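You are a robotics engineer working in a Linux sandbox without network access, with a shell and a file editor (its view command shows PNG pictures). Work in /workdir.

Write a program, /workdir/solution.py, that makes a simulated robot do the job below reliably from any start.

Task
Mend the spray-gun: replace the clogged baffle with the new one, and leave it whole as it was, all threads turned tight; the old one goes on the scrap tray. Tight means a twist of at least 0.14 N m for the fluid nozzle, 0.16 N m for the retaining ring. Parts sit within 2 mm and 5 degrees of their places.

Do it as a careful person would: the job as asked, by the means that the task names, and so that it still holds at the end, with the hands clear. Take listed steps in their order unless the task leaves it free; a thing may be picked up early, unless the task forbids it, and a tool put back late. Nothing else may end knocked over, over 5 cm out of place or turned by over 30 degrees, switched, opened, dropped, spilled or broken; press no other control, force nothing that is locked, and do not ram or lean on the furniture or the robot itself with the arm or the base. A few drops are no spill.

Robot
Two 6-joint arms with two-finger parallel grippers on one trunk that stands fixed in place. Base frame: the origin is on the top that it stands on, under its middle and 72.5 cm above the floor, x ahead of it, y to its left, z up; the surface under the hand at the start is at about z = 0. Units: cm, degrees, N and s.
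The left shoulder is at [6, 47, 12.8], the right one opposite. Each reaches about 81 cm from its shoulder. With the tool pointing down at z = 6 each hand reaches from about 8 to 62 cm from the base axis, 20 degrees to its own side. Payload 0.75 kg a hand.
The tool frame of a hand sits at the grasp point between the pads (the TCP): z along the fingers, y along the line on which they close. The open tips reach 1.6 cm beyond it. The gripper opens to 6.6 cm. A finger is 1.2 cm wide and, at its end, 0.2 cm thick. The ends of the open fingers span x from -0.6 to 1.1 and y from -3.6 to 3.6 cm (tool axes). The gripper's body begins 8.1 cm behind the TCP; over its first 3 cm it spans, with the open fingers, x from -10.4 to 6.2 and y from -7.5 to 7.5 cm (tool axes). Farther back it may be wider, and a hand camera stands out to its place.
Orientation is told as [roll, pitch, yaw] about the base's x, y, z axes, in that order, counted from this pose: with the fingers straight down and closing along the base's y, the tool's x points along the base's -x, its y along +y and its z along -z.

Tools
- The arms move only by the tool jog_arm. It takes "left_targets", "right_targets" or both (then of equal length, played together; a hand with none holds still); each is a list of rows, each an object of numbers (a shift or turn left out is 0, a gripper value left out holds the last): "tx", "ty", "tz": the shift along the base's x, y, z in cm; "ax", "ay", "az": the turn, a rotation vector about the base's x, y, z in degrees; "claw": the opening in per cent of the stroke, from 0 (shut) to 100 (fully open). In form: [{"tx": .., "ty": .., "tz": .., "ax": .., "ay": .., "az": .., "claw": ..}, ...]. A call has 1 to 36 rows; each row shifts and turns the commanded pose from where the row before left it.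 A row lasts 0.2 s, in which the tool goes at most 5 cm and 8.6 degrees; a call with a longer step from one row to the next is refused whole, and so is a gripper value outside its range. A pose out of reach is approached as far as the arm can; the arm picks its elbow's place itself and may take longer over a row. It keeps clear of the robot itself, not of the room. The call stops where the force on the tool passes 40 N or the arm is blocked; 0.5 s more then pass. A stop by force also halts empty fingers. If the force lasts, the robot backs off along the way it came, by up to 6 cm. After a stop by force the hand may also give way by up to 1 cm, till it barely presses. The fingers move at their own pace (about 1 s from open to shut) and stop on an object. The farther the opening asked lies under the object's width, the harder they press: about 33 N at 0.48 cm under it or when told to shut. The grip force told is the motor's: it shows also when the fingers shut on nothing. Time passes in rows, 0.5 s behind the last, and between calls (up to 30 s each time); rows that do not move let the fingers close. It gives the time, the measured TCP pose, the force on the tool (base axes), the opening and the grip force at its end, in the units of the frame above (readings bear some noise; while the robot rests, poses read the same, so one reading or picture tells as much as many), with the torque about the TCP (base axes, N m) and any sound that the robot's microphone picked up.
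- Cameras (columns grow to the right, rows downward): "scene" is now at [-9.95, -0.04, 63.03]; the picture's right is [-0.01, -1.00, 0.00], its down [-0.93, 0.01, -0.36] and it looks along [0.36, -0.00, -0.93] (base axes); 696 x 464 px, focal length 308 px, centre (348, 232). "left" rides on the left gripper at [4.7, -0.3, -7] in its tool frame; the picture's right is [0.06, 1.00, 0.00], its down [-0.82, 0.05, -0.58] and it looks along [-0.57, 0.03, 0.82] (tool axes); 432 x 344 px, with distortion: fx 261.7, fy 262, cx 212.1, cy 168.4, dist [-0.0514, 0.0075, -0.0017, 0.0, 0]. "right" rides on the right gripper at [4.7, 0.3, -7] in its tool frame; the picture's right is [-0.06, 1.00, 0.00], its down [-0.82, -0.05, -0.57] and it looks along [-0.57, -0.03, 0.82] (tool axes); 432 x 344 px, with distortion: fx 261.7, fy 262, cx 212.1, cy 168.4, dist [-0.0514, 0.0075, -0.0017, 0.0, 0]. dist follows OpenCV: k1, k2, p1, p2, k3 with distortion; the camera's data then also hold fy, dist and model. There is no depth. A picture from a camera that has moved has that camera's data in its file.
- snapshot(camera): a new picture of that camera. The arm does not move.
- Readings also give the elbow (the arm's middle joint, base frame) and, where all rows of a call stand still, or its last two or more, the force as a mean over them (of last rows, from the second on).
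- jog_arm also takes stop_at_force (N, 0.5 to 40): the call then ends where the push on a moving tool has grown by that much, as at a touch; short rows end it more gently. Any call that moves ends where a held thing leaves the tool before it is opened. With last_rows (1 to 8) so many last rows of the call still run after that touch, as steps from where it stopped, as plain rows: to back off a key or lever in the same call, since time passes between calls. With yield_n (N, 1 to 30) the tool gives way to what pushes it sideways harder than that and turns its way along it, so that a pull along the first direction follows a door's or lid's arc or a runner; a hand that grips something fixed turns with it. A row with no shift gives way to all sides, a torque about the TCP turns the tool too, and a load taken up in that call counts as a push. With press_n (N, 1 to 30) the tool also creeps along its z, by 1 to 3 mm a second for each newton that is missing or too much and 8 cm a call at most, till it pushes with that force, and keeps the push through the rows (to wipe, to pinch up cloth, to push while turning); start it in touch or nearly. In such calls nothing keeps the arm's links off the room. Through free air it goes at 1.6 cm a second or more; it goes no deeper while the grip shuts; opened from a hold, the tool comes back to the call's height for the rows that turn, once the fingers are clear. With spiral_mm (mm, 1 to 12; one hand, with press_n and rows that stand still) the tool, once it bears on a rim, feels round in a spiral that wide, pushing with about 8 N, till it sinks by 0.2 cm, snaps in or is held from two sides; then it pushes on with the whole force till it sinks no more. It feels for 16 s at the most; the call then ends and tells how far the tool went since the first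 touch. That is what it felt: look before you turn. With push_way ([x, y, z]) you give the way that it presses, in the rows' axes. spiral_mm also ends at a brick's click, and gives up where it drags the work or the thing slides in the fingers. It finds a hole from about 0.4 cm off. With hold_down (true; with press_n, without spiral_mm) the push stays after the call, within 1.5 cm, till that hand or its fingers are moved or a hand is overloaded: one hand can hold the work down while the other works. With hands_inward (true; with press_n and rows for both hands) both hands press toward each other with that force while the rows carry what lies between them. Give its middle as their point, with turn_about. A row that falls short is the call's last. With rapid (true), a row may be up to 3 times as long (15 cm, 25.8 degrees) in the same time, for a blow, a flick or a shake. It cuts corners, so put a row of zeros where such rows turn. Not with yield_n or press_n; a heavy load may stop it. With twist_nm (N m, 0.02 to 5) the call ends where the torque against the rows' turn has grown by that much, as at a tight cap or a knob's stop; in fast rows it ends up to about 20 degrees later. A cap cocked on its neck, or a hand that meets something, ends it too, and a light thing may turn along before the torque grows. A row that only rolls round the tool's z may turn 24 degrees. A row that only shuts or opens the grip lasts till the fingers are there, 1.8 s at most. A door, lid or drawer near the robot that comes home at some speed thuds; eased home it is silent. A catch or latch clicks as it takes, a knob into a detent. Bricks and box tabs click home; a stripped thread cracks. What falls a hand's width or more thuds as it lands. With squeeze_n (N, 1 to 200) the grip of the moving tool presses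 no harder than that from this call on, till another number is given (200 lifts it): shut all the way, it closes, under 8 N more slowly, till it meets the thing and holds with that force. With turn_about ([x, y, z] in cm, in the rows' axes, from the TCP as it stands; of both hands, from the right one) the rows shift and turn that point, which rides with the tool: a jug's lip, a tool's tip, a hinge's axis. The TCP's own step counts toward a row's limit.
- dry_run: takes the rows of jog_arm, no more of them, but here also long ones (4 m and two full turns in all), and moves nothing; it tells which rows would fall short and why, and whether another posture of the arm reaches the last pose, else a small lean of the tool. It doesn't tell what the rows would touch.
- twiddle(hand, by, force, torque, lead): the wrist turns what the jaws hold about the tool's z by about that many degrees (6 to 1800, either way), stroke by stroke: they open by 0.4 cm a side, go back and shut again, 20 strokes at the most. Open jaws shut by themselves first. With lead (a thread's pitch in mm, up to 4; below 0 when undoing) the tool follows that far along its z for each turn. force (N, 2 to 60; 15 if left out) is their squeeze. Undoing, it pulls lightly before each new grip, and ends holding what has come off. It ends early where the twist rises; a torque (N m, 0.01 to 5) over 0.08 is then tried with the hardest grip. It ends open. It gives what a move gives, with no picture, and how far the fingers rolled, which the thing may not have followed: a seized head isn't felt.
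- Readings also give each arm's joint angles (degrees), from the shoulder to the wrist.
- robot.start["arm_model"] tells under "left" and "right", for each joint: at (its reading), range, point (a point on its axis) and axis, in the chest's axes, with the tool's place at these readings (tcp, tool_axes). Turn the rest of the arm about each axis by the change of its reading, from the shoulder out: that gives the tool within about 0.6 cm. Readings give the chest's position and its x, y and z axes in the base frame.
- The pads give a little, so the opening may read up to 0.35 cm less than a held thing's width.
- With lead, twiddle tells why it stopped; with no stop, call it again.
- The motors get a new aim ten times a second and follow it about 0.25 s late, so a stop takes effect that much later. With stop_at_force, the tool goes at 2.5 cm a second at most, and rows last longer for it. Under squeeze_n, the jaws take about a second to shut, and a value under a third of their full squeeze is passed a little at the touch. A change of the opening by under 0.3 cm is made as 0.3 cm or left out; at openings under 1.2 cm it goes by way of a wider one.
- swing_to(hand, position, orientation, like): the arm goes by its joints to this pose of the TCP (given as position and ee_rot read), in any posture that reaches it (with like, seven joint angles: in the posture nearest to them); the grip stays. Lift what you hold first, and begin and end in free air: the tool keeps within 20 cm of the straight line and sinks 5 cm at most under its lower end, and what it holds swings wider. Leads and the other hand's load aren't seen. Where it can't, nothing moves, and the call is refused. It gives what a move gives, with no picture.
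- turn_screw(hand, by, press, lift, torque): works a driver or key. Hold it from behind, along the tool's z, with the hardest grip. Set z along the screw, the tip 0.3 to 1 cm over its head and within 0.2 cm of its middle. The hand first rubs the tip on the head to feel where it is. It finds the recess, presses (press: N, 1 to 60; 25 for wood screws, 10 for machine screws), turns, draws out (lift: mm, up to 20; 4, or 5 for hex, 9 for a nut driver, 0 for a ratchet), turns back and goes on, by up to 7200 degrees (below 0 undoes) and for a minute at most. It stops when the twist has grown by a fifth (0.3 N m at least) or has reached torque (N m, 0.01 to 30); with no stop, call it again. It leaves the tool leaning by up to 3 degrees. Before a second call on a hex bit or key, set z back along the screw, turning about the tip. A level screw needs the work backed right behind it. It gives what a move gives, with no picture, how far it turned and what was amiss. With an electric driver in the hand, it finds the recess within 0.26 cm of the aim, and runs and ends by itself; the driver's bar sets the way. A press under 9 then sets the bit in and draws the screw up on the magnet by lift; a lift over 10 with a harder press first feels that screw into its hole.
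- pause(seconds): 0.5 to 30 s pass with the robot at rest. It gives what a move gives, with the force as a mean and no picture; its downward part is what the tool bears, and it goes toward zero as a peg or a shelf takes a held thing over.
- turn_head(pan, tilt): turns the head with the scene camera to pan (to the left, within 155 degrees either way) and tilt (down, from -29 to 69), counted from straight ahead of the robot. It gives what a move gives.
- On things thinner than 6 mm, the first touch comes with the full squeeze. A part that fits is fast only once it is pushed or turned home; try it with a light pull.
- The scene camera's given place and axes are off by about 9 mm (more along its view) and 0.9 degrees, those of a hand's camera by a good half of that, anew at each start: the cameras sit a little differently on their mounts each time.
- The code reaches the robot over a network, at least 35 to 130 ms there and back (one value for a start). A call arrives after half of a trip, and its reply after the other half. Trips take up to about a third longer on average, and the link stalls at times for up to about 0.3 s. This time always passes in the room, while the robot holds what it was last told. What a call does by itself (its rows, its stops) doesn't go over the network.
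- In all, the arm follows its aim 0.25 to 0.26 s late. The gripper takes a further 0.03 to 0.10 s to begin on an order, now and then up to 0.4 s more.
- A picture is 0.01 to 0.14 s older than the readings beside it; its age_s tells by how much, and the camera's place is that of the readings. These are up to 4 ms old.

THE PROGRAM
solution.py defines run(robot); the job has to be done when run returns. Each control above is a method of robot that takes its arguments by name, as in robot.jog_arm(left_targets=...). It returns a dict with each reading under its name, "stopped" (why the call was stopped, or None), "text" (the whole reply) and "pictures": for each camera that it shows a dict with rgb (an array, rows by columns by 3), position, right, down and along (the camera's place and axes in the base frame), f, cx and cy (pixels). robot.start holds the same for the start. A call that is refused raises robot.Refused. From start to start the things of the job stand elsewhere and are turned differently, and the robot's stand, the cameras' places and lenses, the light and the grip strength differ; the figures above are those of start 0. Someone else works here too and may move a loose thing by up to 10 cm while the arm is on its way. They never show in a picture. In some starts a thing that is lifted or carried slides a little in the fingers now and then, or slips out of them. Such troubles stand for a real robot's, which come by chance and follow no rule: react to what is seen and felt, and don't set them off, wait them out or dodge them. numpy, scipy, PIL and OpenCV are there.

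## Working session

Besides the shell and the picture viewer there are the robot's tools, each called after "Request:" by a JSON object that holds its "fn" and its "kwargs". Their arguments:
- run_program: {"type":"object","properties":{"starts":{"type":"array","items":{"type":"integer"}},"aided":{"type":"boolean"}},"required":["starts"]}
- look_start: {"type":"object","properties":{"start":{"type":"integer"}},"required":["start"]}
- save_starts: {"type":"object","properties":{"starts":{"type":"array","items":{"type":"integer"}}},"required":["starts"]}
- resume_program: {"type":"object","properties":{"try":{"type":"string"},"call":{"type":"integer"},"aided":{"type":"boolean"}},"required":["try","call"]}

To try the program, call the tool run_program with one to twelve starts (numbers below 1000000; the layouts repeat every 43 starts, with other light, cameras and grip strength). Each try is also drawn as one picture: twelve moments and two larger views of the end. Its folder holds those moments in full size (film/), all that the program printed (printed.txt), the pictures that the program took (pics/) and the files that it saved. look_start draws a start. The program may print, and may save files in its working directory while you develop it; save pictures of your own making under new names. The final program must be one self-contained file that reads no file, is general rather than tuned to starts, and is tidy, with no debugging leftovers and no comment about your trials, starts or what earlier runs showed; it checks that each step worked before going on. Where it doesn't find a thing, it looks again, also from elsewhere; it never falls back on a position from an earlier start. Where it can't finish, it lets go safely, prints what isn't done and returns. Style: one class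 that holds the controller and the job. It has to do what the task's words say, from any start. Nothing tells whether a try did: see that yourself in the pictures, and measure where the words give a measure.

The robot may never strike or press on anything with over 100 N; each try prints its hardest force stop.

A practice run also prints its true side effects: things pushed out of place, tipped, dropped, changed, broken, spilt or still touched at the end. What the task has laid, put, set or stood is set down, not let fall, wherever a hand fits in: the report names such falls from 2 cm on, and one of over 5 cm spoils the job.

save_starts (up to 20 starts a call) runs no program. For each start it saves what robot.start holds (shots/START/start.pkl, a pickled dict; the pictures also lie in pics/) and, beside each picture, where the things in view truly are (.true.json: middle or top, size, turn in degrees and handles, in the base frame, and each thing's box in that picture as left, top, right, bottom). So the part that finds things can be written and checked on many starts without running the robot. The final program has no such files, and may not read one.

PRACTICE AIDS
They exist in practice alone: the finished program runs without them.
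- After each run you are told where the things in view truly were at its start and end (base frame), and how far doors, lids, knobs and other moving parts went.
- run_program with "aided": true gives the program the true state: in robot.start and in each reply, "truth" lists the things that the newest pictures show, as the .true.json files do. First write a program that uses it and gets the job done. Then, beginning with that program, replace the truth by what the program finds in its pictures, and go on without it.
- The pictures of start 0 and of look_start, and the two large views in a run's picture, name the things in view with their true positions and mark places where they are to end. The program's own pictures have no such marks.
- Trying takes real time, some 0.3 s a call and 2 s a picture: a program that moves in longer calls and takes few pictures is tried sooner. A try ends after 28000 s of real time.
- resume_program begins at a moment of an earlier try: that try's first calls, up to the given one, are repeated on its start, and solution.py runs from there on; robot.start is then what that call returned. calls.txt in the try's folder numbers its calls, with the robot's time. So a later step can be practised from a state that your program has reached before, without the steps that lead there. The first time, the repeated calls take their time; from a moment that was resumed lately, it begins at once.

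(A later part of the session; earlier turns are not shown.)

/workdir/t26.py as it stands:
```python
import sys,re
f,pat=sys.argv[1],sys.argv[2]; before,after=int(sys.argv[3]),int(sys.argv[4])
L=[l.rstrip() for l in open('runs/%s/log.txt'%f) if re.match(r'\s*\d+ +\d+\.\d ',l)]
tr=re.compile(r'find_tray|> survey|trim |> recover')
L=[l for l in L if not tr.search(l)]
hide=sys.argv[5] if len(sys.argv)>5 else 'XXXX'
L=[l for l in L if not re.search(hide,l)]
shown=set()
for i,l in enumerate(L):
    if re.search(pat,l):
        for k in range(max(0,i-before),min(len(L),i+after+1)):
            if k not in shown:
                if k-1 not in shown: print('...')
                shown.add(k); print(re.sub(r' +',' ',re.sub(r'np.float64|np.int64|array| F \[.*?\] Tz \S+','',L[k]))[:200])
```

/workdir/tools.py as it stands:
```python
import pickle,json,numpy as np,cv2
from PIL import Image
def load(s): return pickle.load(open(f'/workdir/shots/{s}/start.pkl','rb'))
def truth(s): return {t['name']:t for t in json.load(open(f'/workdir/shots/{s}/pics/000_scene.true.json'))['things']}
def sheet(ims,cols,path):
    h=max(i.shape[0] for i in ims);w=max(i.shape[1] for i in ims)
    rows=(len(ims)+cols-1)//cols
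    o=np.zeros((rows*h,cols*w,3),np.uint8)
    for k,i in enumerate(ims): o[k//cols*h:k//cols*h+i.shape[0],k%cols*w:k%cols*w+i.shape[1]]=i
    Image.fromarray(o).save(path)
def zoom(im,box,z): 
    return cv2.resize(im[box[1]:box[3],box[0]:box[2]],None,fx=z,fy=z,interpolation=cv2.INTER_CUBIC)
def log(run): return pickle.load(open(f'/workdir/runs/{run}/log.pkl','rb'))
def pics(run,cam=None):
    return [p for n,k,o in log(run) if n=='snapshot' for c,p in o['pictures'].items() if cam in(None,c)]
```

```bash
cd /workdir && for s in 106 111; do echo "=== $s"; python3 t26.py 021_start$s 'DROP' 3 22 | cut -c1-190 | head -90; done
```

```text
=== 106
...
 65 123.7 close_on retaining ring [ 0. 0. 11.3] -> None p [-0.03 -0.21 13.72] zax [-0.1 -0.02] yaw -100.2 gap 4.55 32.6
 66 129.3 turn -100 80 -> None p [-0.01 -0.03 13.78] zax [ 0.42 -0.45] yaw 79.4 gap 4.55 33.1
 70 132.6 comes_free -> True p [-0.06 -0.07 14.43] zax [ 0.62 -0.49] yaw 79.5 gap 4.55 33.1
 76 142.0 !! DROP retaining ring [ 0.04 -0.2 20.55] ['clogged baffle', 'seal ring', 'fluid nozzle', 'air cap'] 0.0 true [0. 0.] 11.40 yaw -86.0 tilt 0
 76 142.0 !! ERROR the arm was stopped: the held thing left the tool
 77 143.3 travel [ 0. 0. 21.5] 6.6 -> None p [ 0.05 -0.16 22.75] zax [ 0.86 -2.01] yaw 79.4 gap 5.77 1.0
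 78 143.3 locate 11 left retaining ring 11.4 [0.6, 0.44, 0.43] (([-11.27, 29.87, 11.4 ]), 15, 90) true [0. 0.] 11.40 yaw -86.0 tilt 0
 78 143.3 > search retaining ring
 79 149.7 travel [ 1.25 34.82 30. ] -> None p [ 1.18 34.99 31.41] zax [-1.29 -0.99] yaw 0.1 gap 6.59 0.0
 81 150.8 locate 12 scene new baffle [0.86] (([-13.98, 5.25, 0.01]), 21, 0) true [-13.8 5.3] 0.00 yaw -61.0 tilt 0
 81 150.8 locate 12 scene retaining ring [0.55, 0.47, 0.42] (([ -3.38, -11.5 , 0.01]), -90, 90) true [0. 0.] 11.40 yaw -86.0 tilt 0
 82 153.5 > take_off air cap
 83 157.3 travel [ 0. -0.22 20. ] 4.56 -> None p [ 0. -0.14 19.58] zax [0.19 1.31] yaw -90.2 gap 4.59 0.1
 84 157.3 sight 13 True [0.65] change [ 0. -0.02 0.08 0.09 -0.02 -0.02] at [ 0. -0.16 19.66]
 86 158.8 sight 14 True [0.63] change [ 0.01 0.03 0.02 -0.02 0.01 -0.01] at [ 0. -0.4 18.65]
 87 161.6 sink_to [ 0. -0.22 16.65] -> None p [ 0.04 -0.12 16.71] zax [-0.23 -0.23] yaw -90.0 gap 4.59 0.1
 103 176.0 let_go -> None p [-0.05 -0.62 16.7 ] zax [ 0.56 -1.23] yaw -90.0 gap 4.55 4.1
 103 176.0 !! ERROR the fingers didn't get the air cap
 104 177.9 > take_off air cap
 105 179.1 travel [ 0. -0.22 20. ] 4.56 -> None p [-0.14 -0.45 19.76] zax [-0.02 -0.1 ] yaw -89.7 gap 4.44 0.1
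 106 179.1 sight 15 True [0.64] change [-0.01 0. 0. -0.01 -0.02 0.01] at [-0.15 -0.45 19.77]
 108 180.6 sight 16 True [0.59] change [ 0.01 0.01 -0.03 -0.01 -0.06 -0. ] at [ 0.15 -0.27 18.84]
 109 183.5 sink_to [ 0. -0.22 16.65] -> None p [-0.03 -0.31 17.01] zax [ 0.45 -0.45] yaw -90.0 gap 4.44 0.0
 125 197.9 let_go -> None p [ 0.05 -0.51 16.67] zax [ 0.12 -1.26] yaw -90.2 gap 4.55 4.0
 125 197.9 !! ERROR the fingers didn't get the air cap
 126 199.7 > take_off air cap
...
 196 266.2 sight 24 True [0.63] change [-0. 0.01 -0.03 0.02 0. -0.03] at [ 0.02 -0.16 18.09]
 197 268.7 sink_to [ 0. -0.22 16.65] -> None p [ 0.07 -0.17 17.07] zax [ 0.11 -0.04] yaw -90.3 gap 4.4 0.0
 211 280.7 close_on air cap [ 0. 0. 13.8] -> None p [-0.07 -0.38 17.08] zax [ 0.69 -1.63] yaw -89.9 gap 2.89 33.3
 217 289.3 !! DROP air cap [-0.58 -0.9 19.94] ['clogged baffle', 'seal ring', 'fluid nozzle'] 0.0 true [0. 0.1] 13.80 yaw -91.0 tilt 0
 217 289.3 !! ERROR the arm was stopped: the held thing left the tool
 219 291.6 travel [ 0. 0. 21.5] 6.6 -> None p [-0.02 -0.21 21.22] zax [-0.07 0.12] yaw -88.7 gap 6.59 0.1
 220 291.6 locate 25 left air cap 13.8 [0.41, 0.4, 0.39] None true [0. 0.1] 13.80 yaw -91.0 tilt 0
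 220 291.6 > search air cap
 221 312.4 travel [ 1.25 34.82 30. ] -> None p [ 1.03 34.73 30.67] zax [ 1.75 -0.34] yaw -0.4 gap 6.59 0.0
 223 313.4 locate 26 scene new baffle [0.86] (([-13.99, 5.25, 0.01]), 21, 0) true [-13.8 5.3] 0.00 yaw -61.0 tilt 0
 223 313.4 locate 26 scene retaining ring [0.55, 0.54, 0.46] (([ -3.38, -11.36, 0.01]), 90, 90) true [0. 0.] 11.40 yaw -83.0 tilt 0
 223 313.4 locate 26 scene air cap [0.41, 0.4, 0.37] None true [0. 0.1] 13.80 yaw -91.0 tilt 0
 225 325.0 locate 27 scene new baffle [0.84] (([-14.07, 5.74, 0.02]), 21, 0) true [-13.8 5.3] 0.00 yaw -61.0 tilt 0
 225 325.0 locate 27 scene retaining ring [0.56, 0.53, 0.48] (([ -3.54, -10.78, 0.02]), 91, 90) true [0. 0.] 11.40 yaw -83.0 tilt 0
 225 325.0 locate 27 scene air cap [0.42, 0.42, 0.41] None true [0. 0.1] 13.80 yaw -91.0 tilt 0
 227 337.0 locate 28 scene new baffle [0.88] (([-14.11, 4.79, -0.04]), 22, 0) true [-13.8 5.3] 0.00 yaw -61.0 tilt 0
 227 337.0 locate 28 scene retaining ring [0.58, 0.55, 0.46] (([ -3.54, -12.19, -0. ]), -90, 90) true [0. 0.] 11.40 yaw -83.0 tilt 0
 227 337.0 locate 28 scene air cap [0.46, 0.41, 0.38] (([-3.84, 2.95, 0.04]), 129, 0) true [0. 0.1] 13.80 yaw -91.0 tilt 0
 228 349.3 > take_off fluid nozzle
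 229 353.5 travel [-0.04 -0.22 20. ] 3.66 -> None p [ 0.22 0.12 19.04] zax [-0.58 1.15] yaw -99.5 gap 3.7 0.0
 230 353.5 sight 29 True [0.4] change [ 0.01 -0. -0.01 0.01 -0.02 -0.04] at [ 0.22 0.11 19.03]
 232 355.1 sight 30 False [0.36] change [ 0. 0. 0. -0. -0. 0.] at [ 0.09 -0.18 18.53]
 233 358.2 ! jog_arm {'stopped': "stopped in row 6 (left hand): the force on the tool changed by as much as was asked; the commanded pose now lies on the row's line, as far along as the tool
 233 358.2 !! ERROR the fingers met something
 234 360.1 > take_off fluid nozzle
 235 361.3 travel [-0.04 -0.22 20. ] 3.66 -> None p [-0.12 -0.35 19.64] zax [-0.35 0.19] yaw -100.2 gap 3.7 0.1
=== 111
...
 100 172.3 locate 19 scene new baffle [0.76] (([ 10.46, -12.68, 0.01]), 24, 0) true [ 10.5 -12.4] 0.00 yaw -141.0 tilt 0
 100 172.3 locate 19 scene retaining ring [0.2, 0.0] None true [11.8 7.1] 0.00 yaw 104.0 tilt 0
 100 172.3 free_spot -> (([-10., 12., 0.]), -90, 0) p [-0.06 -0.01 21.54] zax [0.03 0.65] yaw -90.0 gap 2.88 33.3
 105 181.7 !! DROP air cap [-3.63 3.99 21.59] ['clogged baffle', 'seal ring', 'fluid nozzle'] 0.0 true [0.1 0. ] 13.80 yaw -88.0 tilt 0
 105 181.7 !! ERROR the arm was stopped: the held thing left the tool
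 106 183.3 travel [ 0. 0. 21.5] 6.6 -> None p [-0.03 0.25 22.3 ] zax [ 0.72 -1.39] yaw -89.8 gap 6.55 0.0
 107 183.3 locate 20 left air cap 13.8 [0.43, 0.42, 0.41] (([ -8.18, -34.8 , 13.83]), 177, 97) true [0.1 0. ] 13.80 yaw -88.0 tilt 0
 107 183.3 > search air cap
 108 200.1 travel [ 1.56 35.02 30. ] -> None p [ 1.59 35.12 30.96] zax [1.71 0.21] yaw -0.2 gap 6.55 0.1
 110 201.2 locate 21 scene new baffle [0.8] (([ 10.47, -12.68, 0.01]), 24, 0) true [ 10.5 -12.4] 0.00 yaw -141.0 tilt 0
 110 201.2 locate 21 scene retaining ring [0.82] (([12.15, 7.2 , -0.31]), 10, 0) true [11.8 7.1] 0.00 yaw 104.0 tilt 0
 110 201.2 locate 21 scene air cap [0.49, 0.46, 0.43] (([ -4.14, -12.29, 0.06]), 85, 97) true [0.1 0. ] 13.80 yaw -88.0 tilt 0
 111 212.3 > take_off fluid nozzle
 112 216.6 travel [-0.04 -0.22 20. ] 3.66 -> None p [ 0.13 0. 19.41] zax [-0.73 0.62] yaw -99.6 gap 3.67 0.1
 113 216.6 sight 22 True [0.57] change [-0. -0.03 -0.01 0.05 -0.03 -0.02] at [ 0.13 -0.02 19.4 ]
 115 218.0 sight 23 True [0.59] change [-0.01 -0. -0.01 0.04 0.02 -0. ] at [-0.01 -0.34 17.96]
 115 218.0 centre [0.18] [0. 0. 0.]
 116 221.0 sink_to [-0.04 -0.22 15.95] -> None p [-0.09 -0.18 16.02] zax [-0.18 0.06] yaw -100.2 gap 3.67 0.0
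 125 228.5 let_go -> None p [-0.14 -0.01 15.85] zax [-0.14 0.46] yaw -100.2 gap 3.6 0.1
 125 228.5 !! ERROR the fingers didn't get the fluid nozzle
 126 230.5 > take_off fluid nozzle
 127 231.7 travel [-0.04 -0.22 20. ] 3.66 -> None p [-0.02 -0.24 20.14] zax [ 0.12 -0.06] yaw -99.9 gap 3.6 0.1
 130 234.3 sink_to [-0.04 -0.22 15.95] -> None p [-0.01 -0.19 16.03] zax [ 0.22 -0.07] yaw -100.1 gap 3.6 0.7
 135 238.8 let_go -> None p [-0.05 -0.21 15.82] zax [ 0.1 -0.26] yaw -100.2 gap 3.6 0.1
 135 238.8 !! ERROR the fingers didn't get the fluid nozzle
 136 240.7 > take_off fluid nozzle
```

```bash
cd /workdir && for s in 108; do echo "=== $s"; python3 t26.py 021_start$s 'DROP|ERROR' 6 10 | cut -c1-190 | head -120; done; cat runs/021_start113/printed.txt; ls runs/021_start113
```

```text
=== 108
...
 61 116.7 turn -100 80 -> None p [-0.04 0.02 13.87] zax [0.57 0.06] yaw 79.4 gap 4.52 33.2
 64 119.0 comes_free -> False p [-0.05 0.01 13.88] zax [1.08 0.17] yaw 79.6 gap 4.52 33.5
 66 120.8 let_go -> None p [ 0.1 -0.1 13.9] zax [2.08 0.09] yaw 79.6 gap 6.16 0.1
 70 129.5 close_on retaining ring [ 0. 0. 11.3] -> None p [-0.09 -0.27 13.87] zax [-0.13 0.18] yaw -100.0 gap 4.52 32.2
 71 135.1 turn -100 80 -> None p [-0.04 0.01 13.95] zax [0.87 0.11] yaw 79.8 gap 4.52 33.1
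 76 139.0 comes_free -> True p [-0.08 0.03 14.53] zax [1.67 0.77] yaw 80.0 gap 4.52 32.7
 81 146.1 !! DROP retaining ring [-0.03 -0. 16. ] ['clogged baffle', 'seal ring', 'fluid nozzle', 'air cap', 'retaining ring'] 4.52 true [0. 0.] 11.50 yaw -85.0 tilt 0
 81 146.1 !! ERROR the arm was stopped: the held thing left the tool
 83 148.3 let_go -> None p [ 0.08 -0.07 16.46] zax [2.96 0.65] yaw 80.0 gap 6.16 0.0
 84 150.3 > take_off retaining ring
 85 156.8 travel [-0.04 -0.22 20. ] 6.25 -> None p [-0.01 -0.37 20.58] zax [-0.48 2.87] yaw -100.0 gap 6.16 0.0
 86 156.8 sight 11 True [0.62] change [-0.03 0.01 0.07 -0.16 -0.16 -0.01] at [-0.05 -0.36 20.64]
 88 159.1 sight 12 True [0.54] change [ 0.02 0.09 0.06 -0.13 -0.04 -0.1 ] at [ 0.09 0.08 15.93]
 89 162.0 sink_to [-0.04 -0.22 14.05] -> None p [-0.14 -0.09 14.22] zax [-0.25 -0.16] yaw -99.7 gap 6.16 0.1
 94 166.6 close_on retaining ring [ 0. 0. 11.4] -> None p [-0.08 -0.17 13.84] zax [-0.05 -0.19] yaw -100.0 gap 4.52 32.7
 95 172.3 ! jog_arm {'stopped': 'stopped in row 25 (left hand): the force on the tool passed its limit at 46 N (the readings are from after the stop); the commanded pose is now the measured 
 95 172.3 !! ERROR the arm was stopped: stopped in row 25 (left hand): the force on the tool passed its limit at 46 N (the readings are from after the stop); the commanded pose is now the me
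 97 174.7 let_go -> None p [-0.81 -1.71 13.87] zax [ 0.78 -5.28] yaw 67.2 gap 6.16 0.1
 98 177.0 > take_off retaining ring
 99 183.3 travel [-0.04 -0.22 20. ] 6.25 -> None p [ 0.01 -0.44 20.3 ] zax [-0.41 0.59] yaw -100.3 gap 6.16 0.1
 100 183.3 sight 13 True [0.58] change [ 0.07 -0.15 -0. 0.46 0.28 0.03] at [ 0.08 -0.59 20.3 ]
 102 185.5 sight 14 True [0.55] change [ 0. 0.01 0.03 0. 0. -0. ] at [-0.07 -0.09 16.1 ]
 103 188.4 sink_to [-0.04 -0.22 14.05] -> None p [-0.13 -0.12 14.34] zax [ 0.13 -0.01] yaw -100.0 gap 6.16 0.0
 106 191.6 close_on retaining ring [ 0. 0. 11.4] -> None p [ 0. -0.27 13.88] zax [ 0.23 -0.03] yaw -100.3 gap 4.52 32.9
 107 197.2 turn -100 80 -> None p [ 0.05 0.08 13.92] zax [ 0.15 -1.12] yaw 79.7 gap 4.52 32.7
 113 201.9 comes_free -> True p [-0.07 0.17 14.58] zax [ 0.26 -1.04] yaw 79.8 gap 4.52 32.3
 116 206.2 hold 15 retaining ring [0.82, 0.82] in hand [0.21 0.01 2.27] ax [0.18 0.34] gap 4.52 est [-0.2 0.2 18.56] yaw -177.9 true [-0.2 0.4] 18.30 yaw 126.0 tilt 2
...
 198 344.9 turn -100 80 -> None p [-0.01 0.1 16.15] zax [0.14 0.12] yaw 79.7 gap 1.94 32.7
 200 346.5 comes_free -> False p [-0.01 0.1 16.15] zax [0.14 0.12] yaw 79.8 gap 1.94 32.8
 202 348.7 let_go -> None p [-0.02 0.1 16.16] zax [0.23 0.1 ] yaw 79.7 gap 3.53 0.0
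 206 356.6 close_on fluid nozzle [ 0. 0. 14.12] -> None p [-0.07 -0.23 16.19] zax [-0.39 0.01] yaw -100.2 gap 1.94 32.5
 207 362.4 turn -100 80 -> None p [-0. 0.15 16.24] zax [ 0.28 -0.21] yaw 79.9 gap 1.94 33.2
 211 365.5 comes_free -> True p [-0.03 0.15 16.79] zax [ 0.36 -0.32] yaw 79.9 gap 1.94 32.9
 217 373.0 !! DROP fluid nozzle [-0.02 0.13 20.02] ['clogged baffle', 'seal ring'] 0.0 true [0. 0.] 14.20 yaw -78.0 tilt 0
 217 373.0 !! ERROR the arm was stopped: the held thing left the tool
 218 374.3 travel [ 0. 0. 21.5] 6.6 -> None p [-0.05 0.08 22.97] zax [ 1.13 -2.89] yaw 80.1 gap 6.61 0.1
 219 374.3 locate 29 left fluid nozzle 14.190000000000001 [0.63, 0.49, 0.48] (([-0.03, 0.01, 14.15]), -2, 0) true [0. 0.] 14.20 yaw -78.0 tilt 0
 219 374.3 > take_off fluid nozzle
 220 384.0 travel [-0.04 -0.22 20. ] 3.66 -> None p [ 0.18 -0.44 20.56] zax [-0.9 2.43] yaw -99.8 gap 3.69 0.0
 223 387.3 sink_to [-0.04 -0.22 16.34] -> None p [-0.09 -0.18 16.49] zax [0.05 0.24] yaw -100.2 gap 3.69 0.1
 226 390.1 close_on fluid nozzle [ 0. 0. 14.19] -> None p [-0.03 -0.07 16.16] zax [-0.04 0.35] yaw -99.7 gap 1.94 33.7
 227 394.4 ! jog_arm {'stopped': 'stopped in row 17 (left hand): the held thing left the tool; the commanded pose is now the measured one'}
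 227 394.4 !! ERROR the arm was stopped: stopped in row 17 (left hand): the held thing left the tool; the commanded pose is now the measured one
 229 396.8 let_go -> None p [-1.31 -0.9 16.22] zax [-1.76 -3.36] yaw 16.6 gap 3.61 0.0
 230 399.0 > take_off fluid nozzle
 231 403.6 travel [-0.04 -0.22 20. ] 3.66 -> None p [ 0.14 -0.36 20.31] zax [-0.6 -0.05] yaw -100.2 gap 3.61 0.1
 234 406.9 sink_to [-0.04 -0.22 16.34] -> None p [-0.11 -0.07 16.31] zax [ 0.19 -0.09] yaw -99.9 gap 3.61 0.1
 239 411.4 close_on fluid nozzle [ 0. 0. 14.19] -> None p [-0.03 -0.08 16.24] zax [-0.15 0.27] yaw -100.0 gap 1.98 32.8
 240 415.9 ! jog_arm {'stopped': 'stopped in row 18 (left hand): the held thing left the tool; the commanded pose is now the measured one'}
 240 415.9 !! ERROR the arm was stopped: stopped in row 18 (left hand): the held thing left the tool; the commanded pose is now the measured one
 242 418.5 let_go -> None p [-1.28 -0.81 16.4 ] zax [-1.58 -1.92] yaw 21.6 gap 3.61 0.1
 243 420.5 > take_off fluid nozzle
 244 425.4 travel [-0.04 -0.22 20. ] 3.66 -> None p [-0.01 -0.34 20.19] zax [-0.63 0.45] yaw -99.8 gap 3.61 0.1
 247 428.6 sink_to [-0.04 -0.22 16.34] -> None p [-0.06 -0.22 16.29] zax [0.02 0.04] yaw -100.3 gap 3.61 0.1
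 250 431.4 close_on fluid nozzle [ 0. 0. 14.19] -> None p [-0.09 -0.28 16.12] zax [ 0.19 -0.09] yaw -99.9 gap 1.94 33.0
 251 437.0 turn -100 80 -> None p [ 0.02 0.18 16.11] zax [ 0.24 -0.5 ] yaw 79.5 gap 1.94 32.4
 255 440.3 comes_free -> True p [-0.15 0.28 16.68] zax [ 0.41 -0.64] yaw 79.3 gap 1.94 32.6
 257 442.9 ! jog_arm {'heard': 'thud'}
 261 448.2 !! DROP fluid nozzle [-0.17 0.29 20.96] ['clogged baffle', 'seal ring'] 0.0 true [-13.8 26.2] -1.00 yaw -111.0 tilt 130
 261 448.2 !! ERROR the arm was stopped: the held thing left the tool
 262 449.5 travel [ 0. 0. 21.5] 6.6 -> None p [-0.08 0.09 22.24] zax [ 1.3 -2.43] yaw 79.5 gap 6.61 0.1
 263 449.5 locate 33 left fluid nozzle 14.190000000000001 [0.35, 0.33, 0.33] None true [-13.8 26.2] -1.00 yaw -111.0 tilt 130
 263 449.5 > search fluid nozzle
 264 459.9 travel [ 2.59 35.04 30. ] -> None p [ 2.51 34.88 31.34] zax [-1.76 -0.77] yaw 0.2 gap 6.61 0.1
 266 461.0 locate 34 scene new baffle [0.7] (([-15.2 , -2.01, 0.03]), -1, 0) true [-14.9 -1.9] 0.00 yaw 23.0 tilt 0
 266 461.0 locate 34 scene retaining ring [0.8] (([12.21, 7.16, -0.07]), 18, 0) true [12.1 7.1] 0.00 yaw -44.0 tilt 0
 266 461.0 locate 34 scene air cap [0.61] (([-10.14, 12.09, -0.29]), 32, 0) true [-10.1 12.2] 0.00 yaw -53.0 tilt 0
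 266 461.0 locate 34 scene fluid nozzle [0.86, 0.86, 0.73] (([-14.43, 26.28, -0.05]), 33, 130) true [-13.8 26.2] -1.00 yaw -111.0 tilt 130
 267 465.0 > take_off seal ring
 268 468.8 travel [ 0. -0.22 20. ] 4.6 -> None p [ 0.08 -0.23 19.35] zax [-0.3 1.19] yaw -90.1 gap 4.6 0.1
 271 472.1 sink_to [ 0. -0.22 15.05] -> None p [-0.13 0.03 14.92] zax [0. 0.09] yaw -90.1 gap 4.6 0.0
 274 474.7 close_on seal ring [ 0. 0. 13.] -> None p [-0.08 -0.18 14.91] zax [ 0.2 -0.51] yaw -90.1 gap 2.96 33.0
 280 483.2 !! DROP seal ring [-0.06 -0.14 19.78] ['clogged baffle'] 0.0 true [0. 0.] 13.00 yaw -96.0 tilt 0
 280 483.2 !! ERROR the arm was stopped: the held thing left the tool
 282 485.5 travel [ 0. 0. 21.5] 6.6 -> None p [-0.08 -0.06 21.95] zax [ 0.2 -0.71] yaw -90.1 gap 6.61 0.1
 283 485.5 locate 36 left seal ring 13.0 [0.77, 0.29, 0.29] (([-0.07, 0.2 , 13.3 ]), 2, 0) true [0. 0.] 13.00 yaw -96.0 tilt 0
 283 485.5 > take_off seal ring
 284 488.4 travel [ 0. -0.22 20. ] 4.6 -> None p [ 0.12 -0.28 20.3 ] zax [ 0.4 -0.91] yaw -90.1 gap 4.6 0.0
 287 491.5 sink_to [ 0. -0.22 15.05] -> None p [-0.03 -0.27 15.28] zax [ 0.2 -0.31] yaw -89.8 gap 4.6 0.0
 290 494.3 close_on seal ring [ 0. 0. 13.] -> None p [-0. -0.25 14.97] zax [ 0.2 -0.51] yaw -90.1 gap 2.96 33.1
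 293 498.0 hold 38 seal ring [0.88, 0.89] in hand [ 0.33 -0. 1.94] ax [-0.59 0.21] gap 2.96 est [ 0.18 0.02 19.61] yaw 1.1 true [0.2 0. ] 19.60 yaw -97.0 tilt 0
 293 498.0 > park
 294 498.0 locate 39 scene new baffle [0.69] (([-15.17, -2. , 0.03]), -1, 0) true [-14.9 -1.9] 0.00 yaw 23.0 tilt 0
 294 498.0 locate 39 scene retaining ring [0.2, 0.0] None true [12.1 7.1] 0.00 yaw -44.0 tilt 0
...
 443 675.2 let_go -> None p [ 0.07 -0.15 14.78] zax [-0.09 -0.01] yaw -90.0 gap 4.56 0.0
 445 677.5 locate 70 scene retaining ring [0.21, 0.0] None true [12.1 7.1] 0.00 yaw -44.0 tilt 0
 445 677.5 locate 70 scene air cap [0.67] (([-10.18, 12.1 , -0.28]), 33, 0) true [-10.1 12.2] 0.00 yaw -53.0 tilt 0
 445 677.5 locate 70 scene fluid nozzle [0.87, 0.86, 0.74] (([-14.44, 26.28, -0.05]), 32, 130) true [-13.8 26.2] -1.00 yaw -111.0 tilt 130
 445 677.5 locate 70 scene clogged baffle [0.72] (([ -4.55, -27.64, 0.16]), -17, 0) true [ -4.8 -27.2] 0.40 yaw -107.0 tilt 0
 445 677.5 > pick_up fluid nozzle
 445 677.5 !! ERROR the fluid nozzle can't be reached
 445 677.5 > search fluid nozzle
 446 684.7 travel [ 2.59 35.04 30. ] -> None p [ 2.34 34.7 30.45] zax [ 0.83 -0.09] yaw -0.2 gap 4.56 0.0
 448 685.8 locate 71 scene retaining ring [0.77] (([12.22, 7.17, -0.06]), 18, 0) true [12.1 7.1] 0.00 yaw -44.0 tilt 0
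 448 685.8 locate 71 scene air cap [0.61] (([-10.13, 12.11, -0.29]), 33, 0) true [-10.1 12.2] 0.00 yaw -53.0 tilt 0
 448 685.8 locate 71 scene clogged baffle [0.71] (([ -4.54, -27.65, 0.16]), -17, 0) true [ -4.8 -27.2] 0.40 yaw -107.0 tilt 0
 448 685.8 locate 71 scene fluid nozzle [] None true [-13.8 26.2] -1.00 yaw -111.0 tilt 130
 450 688.1 locate 72 scene retaining ring [0.76] (([12.33, 7.15, -0.03]), 14, 0) true [12.1 7.1] 0.00 yaw -44.0 tilt 0
 450 688.1 locate 72 scene air cap [0.6] (([-10.02, 12.07, -0.28]), 36, 0) true [-10.1 12.2] 0.00 yaw -53.0 tilt 0
 450 688.1 locate 72 scene clogged baffle [0.66] (([ -4.5 , -27.78, 0.16]), -16, 0) true [ -4.8 -27.2] 0.40 yaw -107.0 tilt 0
 450 688.1 locate 72 scene fluid nozzle [0.16, 0.14, 0.13] None true [-13.8 26.2] -1.00 yaw -111.0 tilt 130
...
 473 743.9 locate 82 right fluid nozzle [0.42, 0.4, 0.38] None true [-13.8 26.2] -1.00 yaw -111.0 tilt 130
 475 748.4 locate 83 right fluid nozzle [] None true [-13.8 26.2] -1.00 yaw -111.0 tilt 130
 477 753.7 locate 84 right fluid nozzle [] None true [-13.8 26.2] -1.00 yaw -111.0 tilt 130
 479 760.2 locate 85 right fluid nozzle [] None true [-13.8 26.2] -1.00 yaw -111.0 tilt 130
 482 769.3 locate 86 right fluid nozzle [] None true [-13.8 26.2] -1.00 yaw -111.0 tilt 130
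 483 773.0 travel [ 2.59 -52.96 30. ] -> None p [ 2.51 -52.84 30.17] zax [0.12 0.55] yaw 0.1 gap 4.79 0.1
 483 773.0 !! ERROR the fluid nozzle wasn't found
 483 773.0 > search fluid nozzle
 485 774.1 locate 87 scene retaining ring [0.83] (([12.18, 7.19, -0.08]), 19, 0) true [12.1 7.1] 0.00 yaw -44.0 tilt 0
 485 774.1 locate 87 scene air cap [0.6] (([-10.21, 12.12, -0.28]), 33, 0) true [-10.1 12.2] 0.00 yaw -53.0 tilt 0
 485 774.1 locate 87 scene clogged baffle [0.73] (([ -4.68, -27.62, 0.13]), -17, 0) true [ -4.8 -27.2] 0.40 yaw -107.0 tilt 0
 485 774.1 locate 87 scene fluid nozzle [0.87, 0.86, 0.79] (([-14.44, 26.3 , -0.05]), 33, 130) true [-13.8 26.2] -1.00 yaw -111.0 tilt 130
 487 778.1 locate 88 scene retaining ring [0.82] (([12.19, 7.19, -0.08]), 16, 0) true [12.1 7.1] 0.00 yaw -44.0 tilt 0
 487 778.1 locate 88 scene air cap [0.6] (([-10.19, 12.15, -0.28]), 34, 0) true [-10.1 12.2] 0.00 yaw -53.0 tilt 0
 487 778.1 locate 88 scene clogged baffle [0.72] (([ -4.68, -27.61, 0.13]), -17, 0) true [ -4.8 -27.2] 0.40 yaw -107.0 tilt 0
Trying again: the arm was stopped: the held thing left the tool.
Trying again: the arm was stopped: stopped in row 20 (left hand): the held thing left the tool; the commanded pose is now the measured one.
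Trying again: the arm was stopped: stopped in row 18 (left hand): the held thing left the tool; the commanded pose is now the measured one.
Trying again: the arm was stopped: the held thing left the tool.
Trying again: the arm was stopped: the held thing left the tool.
Trying again: the arm was stopped: the held thing left the tool.
end 760 4 ['new baffle', 'seal ring', 'fluid nozzle', 'air cap', 'retaining ring'] False True
calls.txt
dev.pkl
film
film.png
log.txt
pics
printed.txt
solution.py
```

```bash
cd /workdir && cat dtools.py | head -60; cat > t27.py <<'E'
import pickle,sys,numpy as np
from types import SimpleNamespace
np.set_printoptions(precision=2,suppress=True,linewidth=200)
log,views,st=pickle.load(open('runs/%s/dev.pkl'%sys.argv[1],'rb'))
for i in range(int(sys.argv[2])-1,int(sys.argv[3])):
    n,k,o=log[i]
    h='left' if 'left_targets' in k or k.get('camera')=='left' else 'right'
    rows=k.get(h+'_targets')
    s=''
    if rows:
        R=np.array([[r.get(a,0) for a in ('tx','ty','tz','ax','ay','az')] for r in rows])
        s='%d rows sum %s maxxy %s claw %s'%(len(rows),R.sum(0),np.abs(np.cumsum(R,0))[:,[0,1,3,4]].max(0),[round(r['claw']) for r in rows if 'claw' in r])
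    print(i+1,n,s,'->',o.get(h+'_position'),o.get(h+'_ee_rot'),o.get(h+'_joint angles'),o.get(h+'_ft_force'),o.get(h+'_torque'),o.get(h+'_finger_gap'),(o.get('stopped') or '')[:60])
E
python3 t27.py 021_start108 207 207; python3 t27.py 021_start108 217 252
```

```text
import pickle,sys,numpy as np,cv2,importlib
from types import SimpleNamespace as Record
from tools import load,truth,sheet,zoom,Image
from numpy.linalg import inv,norm
np.set_printoptions(precision=2,suppress=True,linewidth=220)
open('/workdir/full.py','w').write(open('/workdir/core.py').read()+'\n'+open('/workdir/job.py').read())
import full
from full import *
def job(s=0): return SprayGunJob(Record(start=load(s)))
def devlog(run):
    log,views,st=pickle.load(open(f'/workdir/runs/{run}/dev.pkl','rb'))
    V=[Record(**v) for v in views]
    for v in V: v.image=SprayGunJob.balanced(v.rgb)
    J=job(0)
    for k,x in st.items(): setattr(J,k,x)
    return J,V,log
def draw(J,v,solids=None,pose=None,box=None,z=2,flip=None,gam=.7,uv=None):
    im=cv2.resize((255*(v.rgb/255.)**gam).astype(np.uint8),None,fx=z,fy=z,interpolation=cv2.INTER_CUBIC)
    if solids is not None: uv=J.project(v,J.apply(pose,J.outline(v,solids,pose,3,blocked=False)[:,:3]))
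    for q in (uv if uv is not None else []): cv2.circle(im,tuple(int(a) for a in np.clip(((q+.5)*z-.5)*16,-1e6,1e6)),14,(0,255,0),-1,cv2.LINE_AA,4)
    if box: im=im[max(0,box[1])*z:box[3]*z,max(0,box[0])*z:box[2]*z]
    if flip or flip is None and v.arm!='scene': im=im[::-1,::-1]
    return np.ascontiguousarray(im)
def around(J,v,X,r):
    u=J.project(v,J.apply(inv(v.pose),np.array(X,float))).astype(int); return (u[0]-r,u[1]-r,u[0]+r,u[1]+r)
def tpose(J,v,name):
    t=v.truth[name]; c=np.array(t['centre'])-J.g; c[2]=t['foot_top_z'][0]
    return J.gun_place@J.rigid(c,(0,0,t['yaw']+90))
207 jog_arm 25 rows sum [ -0.21   0.24   0.11  -2.     2.68 180.37] maxxy [0.21 0.28 2.   2.68] claw [] -> [22.37, 9.66, 16.21] [0.1, -1.0, 79.7] [66.5, 10.8, 0.0, 88.7, -0.4, 81.3, 146.3] [1.8, 0.3, 2.1] [0.01, 0.02, 0.01] 1.94 
217 snapshot  -> None None None None None None 
218 jog_arm 3 rows sum [ 0.11 -0.39  1.76  0.33  0.34  0.35] maxxy [0.12 0.39 3.03 1.16] claw [100] -> [22.31, 9.6, 22.91] [-1.2, 1.5, 79.8] [66.5, 8.1, 0.0, 79.6, -0.1, 90.3, 146.3] [-3.3, 6.9, -4.6] [-0.11, -0.05, -0.03] 6.61 
219 snapshot  -> None None None None None None 
220 jog_arm 29 rows sum [  -0.05   -0.01   -1.46   -2.65    1.59 -180.42] maxxy [0.22 0.21 2.65 2.69] claw [55] -> [22.54, 9.08, 20.55] [-1.7, 3.4, -100.1] [66.6, 13.3, 0.0, 77.1, -0.4, 93.5, -33.5] [4.2, -8.2, 3.0] [0.14, 0.08, 0.02] 3.69 
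221 jog_arm 2 rows sum [-0.33  0.28 -2.25 -2.34 -0.52 -0.08] maxxy [0.33 0.28 2.34 0.52] claw [] -> [22.21, 9.42, 18.04] [-1.0, 1.2, -100.3] [66.6, 11.1, 0.0, 84.8, 0.1, 85.7, -33.8] [3.5, -7.6, 1.2] [0.1, 0.04, 0.02] 3.69 
222 snapshot  -> None None None None None None 
223 jog_arm 4 rows sum [ 0.2  -0.2  -3.34  1.98  0.28  0.31] maxxy [0.2  0.2  2.09 0.67] claw [] -> [22.28, 9.33, 16.46] [-0.4, 1.4, -100.4] [66.8, 11.6, 0.0, 87.1, -0.4, 82.7, -33.5] [0.9, -0.8, 2.6] [0.1, 0.07, 0.01] 3.69 
224 jog_arm 1 rows sum [ 0.04  0.05  0.11 -0.56 -0.42  0.09] maxxy [0.04 0.05 0.56 0.42] claw [] -> [22.36, 9.37, 16.25] [-0.3, 1.4, -100.1] [66.8, 11.6, 0.0, 87.5, -0.6, 82.2, -33.2] [0.6, -1.8, 3.4] [0.12, 0.09, 0.02] 3.69 
225 jog_arm 1 rows sum [ 0.04  0.    0.55 -0.54 -0.15  0.06] maxxy [0.04 0.   0.54 0.15] claw [] -> [22.34, 9.43, 16.14] [-0.4, 1.5, -100.1] [66.8, 11.6, 0.0, 87.7, -0.6, 82.2, -33.2] [0.2, -2.8, -1.0] [0.02, 0.0, 0.02] 3.69 
226 jog_arm 1 rows sum [0. 0. 0. 0. 0. 0.] maxxy [0. 0. 0. 0.] claw [0] -> [22.34, 9.44, 16.13] [-0.5, 1.5, -100.0] [66.7, 11.6, 0.0, 87.8, -0.4, 82.2, -33.3] [0.4, -4.0, 0.8] [0.11, 0.06, 0.04] 1.94 
227 jog_arm 25 rows sum [ -0.05   0.24  -0.09  -1.81   2.81 179.91] maxxy [0.2  0.31 1.81 2.81] claw [] -> [20.88, 9.17, 16.22] [0.1, 2.4, 16.3] [67.3, 10.3, 0.0, 89.4, 2.5, 80.7, 83.2] [-0.7, 0.1, -0.2] [-0.1, -0.03, 0.06] 0.0 stopped in row 17 (left hand): the held thing left the tool;
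228 jog_arm 1 rows sum [ 0.16 -0.41  0.23 -2.03 -0.75  0.37] maxxy [0.16 0.41 2.03 0.75] claw [] -> [21.1, 8.65, 16.16] [-1.5, 2.5, 16.2] [67.3, 10.3, 0.0, 89.5, 2.8, 79.0, 83.0] [1.3, -6.2, 2.1] [0.11, 0.02, -0.01] 0.0 
229 jog_arm 1 rows sum [0. 0. 0. 0. 0. 0.] maxxy [0. 0. 0. 0.] claw [54] -> [21.06, 8.62, 16.16] [-1.5, 2.5, 16.2] [67.3, 10.3, 0.0, 89.6, 2.8, 78.9, 83.0] [0.5, 0.0, -0.7] [-0.07, 0.0, -0.03] 3.61 
230 jog_arm 7 rows sum [ 0.16 -0.32  6.15 -2.4  -0.95  0.06] maxxy [0.2  0.47 2.52 0.95] claw [] -> [21.31, 8.2, 21.23] [-2.9, 2.2, 16.2] [67.3, 9.4, 0.0, 81.1, 2.5, 86.9, 83.4] [0.9, 0.2, -3.7] [-0.2, -0.02, -0.01] 3.61 
231 jog_arm 20 rows sum [   1.16    1.11   -1.47    1.57   -3.43 -116.74] maxxy [1.16 1.11 3.99 3.43] claw [55] -> [22.5, 9.16, 20.28] [-1.0, 1.0, -100.4] [66.3, 11.5, 0.0, 80.0, 0.2, 90.0, -34.1] [2.8, -7.2, 1.7] [-0.1, 0.01, 0.04] 3.61 
232 jog_arm 2 rows sum [-0.32  0.04 -1.9  -0.04 -0.55  0.21] maxxy [0.32 0.04 0.06 0.55] claw [] -> [22.2, 9.19, 18.36] [-0.5, 1.3, -100.5] [67.0, 11.3, 0.0, 83.9, -0.3, 86.2, -33.5] [3.3, -7.9, 2.1] [0.11, 0.09, -0.01] 3.61 
233 snapshot  -> None None None None None None 
234 jog_arm 5 rows sum [ 0.25 -0.01 -3.57  1.84  0.85  0.33] maxxy [0.25 0.12 1.96 0.9 ] claw [] -> [22.26, 9.44, 16.28] [-0.2, 1.1, -100.1] [66.8, 11.2, 0.0, 88.0, -0.5, 81.9, -33.3] [0.8, -1.6, 3.8] [0.15, 0.0, -0.01] 3.61 
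235 jog_arm 1 rows sum [ 0.08 -0.19 -0.04 -0.33 -0.28 -0.5 ] maxxy [0.08 0.19 0.33 0.28] claw [] -> [22.35, 9.36, 15.96] [-0.3, 1.2, -100.3] [66.7, 11.6, 0.0, 88.0, -0.5, 81.6, -33.5] [-0.1, -0.3, 1.0] [0.11, 0.07, 0.04] 3.61 
236 jog_arm 1 rows sum [-0.08 -0.02  0.65 -0.4   0.22  0.15] maxxy [0.08 0.02 0.4  0.22] claw [] -> [22.24, 9.4, 15.99] [-0.6, 1.4, -100.3] [66.7, 11.7, 0.0, 88.0, -0.2, 81.9, -33.6] [-1.4, 3.5, -3.1] [-0.13, -0.12, -0.03] 3.61 
237 jog_arm 1 rows sum [ 0.11 -0.08  0.03 -0.11 -0.11  0.09] maxxy [0.11 0.08 0.11 0.11] claw [] -> [22.29, 9.37, 16.18] [-0.6, 1.3, -100.3] [66.7, 11.7, 0.0, 87.6, -0.2, 82.2, -33.6] [-2.7, 5.6, -3.0] [-0.13, -0.09, 0.01] 3.61 
238 jog_arm 1 rows sum [-0.15  0.21  0.25 -0.03  0.04 -0.12] maxxy [0.15 0.21 0.03 0.04] claw [] -> [22.28, 9.41, 16.2] [-0.7, 1.4, -100.3] [66.7, 11.7, 0.0, 87.6, -0.2, 82.3, -33.6] [0.3, -0.9, -1.4] [-0.12, -0.11, -0.01] 3.61 
239 jog_arm 1 rows sum [0. 0. 0. 0. 0. 0.] maxxy [0. 0. 0. 0.] claw [0] -> [22.34, 9.43, 16.21] [-0.6, 1.4, -100.3] [66.6, 11.6, 0.0, 87.6, -0.3, 82.3, -33.6] [1.7, -3.4, 0.0] [0.04, -0.03, -0.05] 1.98 
240 jog_arm 25 rows sum [  0.01   0.2    0.09  -1.94   1.22 180.2 ] maxxy [0.28 0.25 1.94 1.22] claw [] -> [20.95, 9.12, 16.35] [1.2, 1.8, 21.1] [67.6, 10.9, 0.0, 88.3, 1.9, 82.0, 88.4] [0.1, 1.6, -0.8] [-0.11, -0.02, 0.05] 0.0 stopped in row 18 (left hand): the held thing left the tool;
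241 jog_arm 1 rows sum [ 0.12 -0.23  0.29 -1.75 -0.74  0.47] maxxy [0.12 0.23 1.75 0.74] claw [] -> [21.08, 8.72, 16.34] [0.0, 1.9, 21.2] [67.6, 10.9, 0.0, 88.3, 1.9, 80.8, 88.4] [1.9, -5.5, 1.3] [0.12, 0.06, -0.04] 0.0 
242 jog_arm 1 rows sum [0. 0. 0. 0. 0. 0.] maxxy [0. 0. 0. 0.] claw [54] -> [21.09, 8.71, 16.35] [0.0, 1.9, 21.3] [67.6, 10.9, 0.0, 88.3, 1.9, 80.8, 88.5] [0.1, 0.4, 0.1] [-0.1, -0.01, -0.01] 3.61 
243 jog_arm 7 rows sum [ 0.12 -0.18  6.02 -2.   -0.93  0.35] maxxy [0.13 0.33 2.12 0.93] claw [] -> [21.38, 8.54, 21.52] [-1.4, 1.6, 21.4] [67.4, 9.7, 0.0, 80.0, 1.7, 88.8, 88.8] [-0.5, 0.7, -4.8] [-0.13, -0.05, -0.03] 3.61 
244 jog_arm 21 rows sum [   1.13    0.79   -1.74    0.88   -1.54 -121.84] maxxy [1.13 0.79 3.24 1.54] claw [55] -> [22.35, 9.18, 20.16] [-1.1, 1.5, -100.0] [66.6, 11.6, 0.0, 80.0, 0.0, 90.3, -33.4] [2.6, -6.3, 1.7] [0.09, 0.09, 0.0] 3.61 
245 jog_arm 2 rows sum [-0.16  0.05 -1.82 -0.41 -0.55 -0.44] maxxy [0.16 0.05 0.41 0.55] claw [] -> [22.25, 9.39, 18.36] [-0.5, 1.2, -100.2] [66.7, 11.0, 0.0, 84.4, -0.3, 86.0, -33.5] [4.4, -7.2, 2.2] [0.13, 0.09, 0.01] 3.61 
246 snapshot  -> None None None None None None 
247 jog_arm 5 rows sum [ 0.16 -0.21 -3.55  1.91  0.78  0.01] maxxy [0.16 0.21 1.96 0.84] claw [] -> [22.31, 9.29, 16.26] [-0.4, 1.2, -100.5] [66.8, 11.7, 0.0, 87.5, -0.4, 82.2, -33.7] [1.3, -1.1, 3.0] [0.16, 0.02, 0.01] 3.61 
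248 jog_arm 1 rows sum [-0.09 -0.01  0.26 -0.55 -0.17  0.44] maxxy [0.09 0.01 0.55 0.17] claw [] -> [22.27, 9.26, 16.14] [-0.4, 1.1, -100.1] [66.8, 11.7, 0.0, 87.7, -0.4, 81.8, -33.3] [0.7, -3.1, 2.1] [0.11, 0.12, 0.01] 3.61 
249 jog_arm 1 rows sum [ 0.01 -0.07  0.52 -0.68 -0.22  0.03] maxxy [0.01 0.07 0.68 0.22] claw [] -> [22.22, 9.24, 16.09] [-0.3, 1.1, -100.2] [66.9, 11.7, 0.0, 87.8, -0.4, 81.7, -33.3] [-0.2, -1.6, -0.9] [0.08, -0.01, -0.04] 3.61 
250 jog_arm 1 rows sum [0. 0. 0. 0. 0. 0.] maxxy [0. 0. 0. 0.] claw [0] -> [22.28, 9.23, 16.09] [-0.2, 1.1, -100.1] [66.9, 11.7, 0.0, 87.8, -0.4, 81.7, -33.3] [1.1, 0.3, -0.1] [0.0, -0.04, 0.02] 1.94 
251 jog_arm 25 rows sum [  0.02   0.42   0.01  -1.31   1.24 179.97] maxxy [0.38 0.42 1.31 1.24] claw [] -> [22.39, 9.69, 16.07] [0.1, -0.7, 79.2] [66.4, 10.6, 0.0, 89.2, -0.3, 80.8, 145.7] [2.5, -5.7, 5.8] [0.15, 0.02, -0.01] 1.94 
252 jog_arm 1 rows sum [ 0.03  0.06  1.01 -1.28 -0.67 -0.6 ] maxxy [0.03 0.06 1.28 0.67] claw [] -> [22.37, 9.71, 16.34] [-0.1, -0.4, 79.4] [66.5, 10.3, 0.0, 89.2, -0.3, 80.8, 145.8] [1.3, -5.0, -2.3] [-0.12, -0.08, 0.03] 1.94 
```

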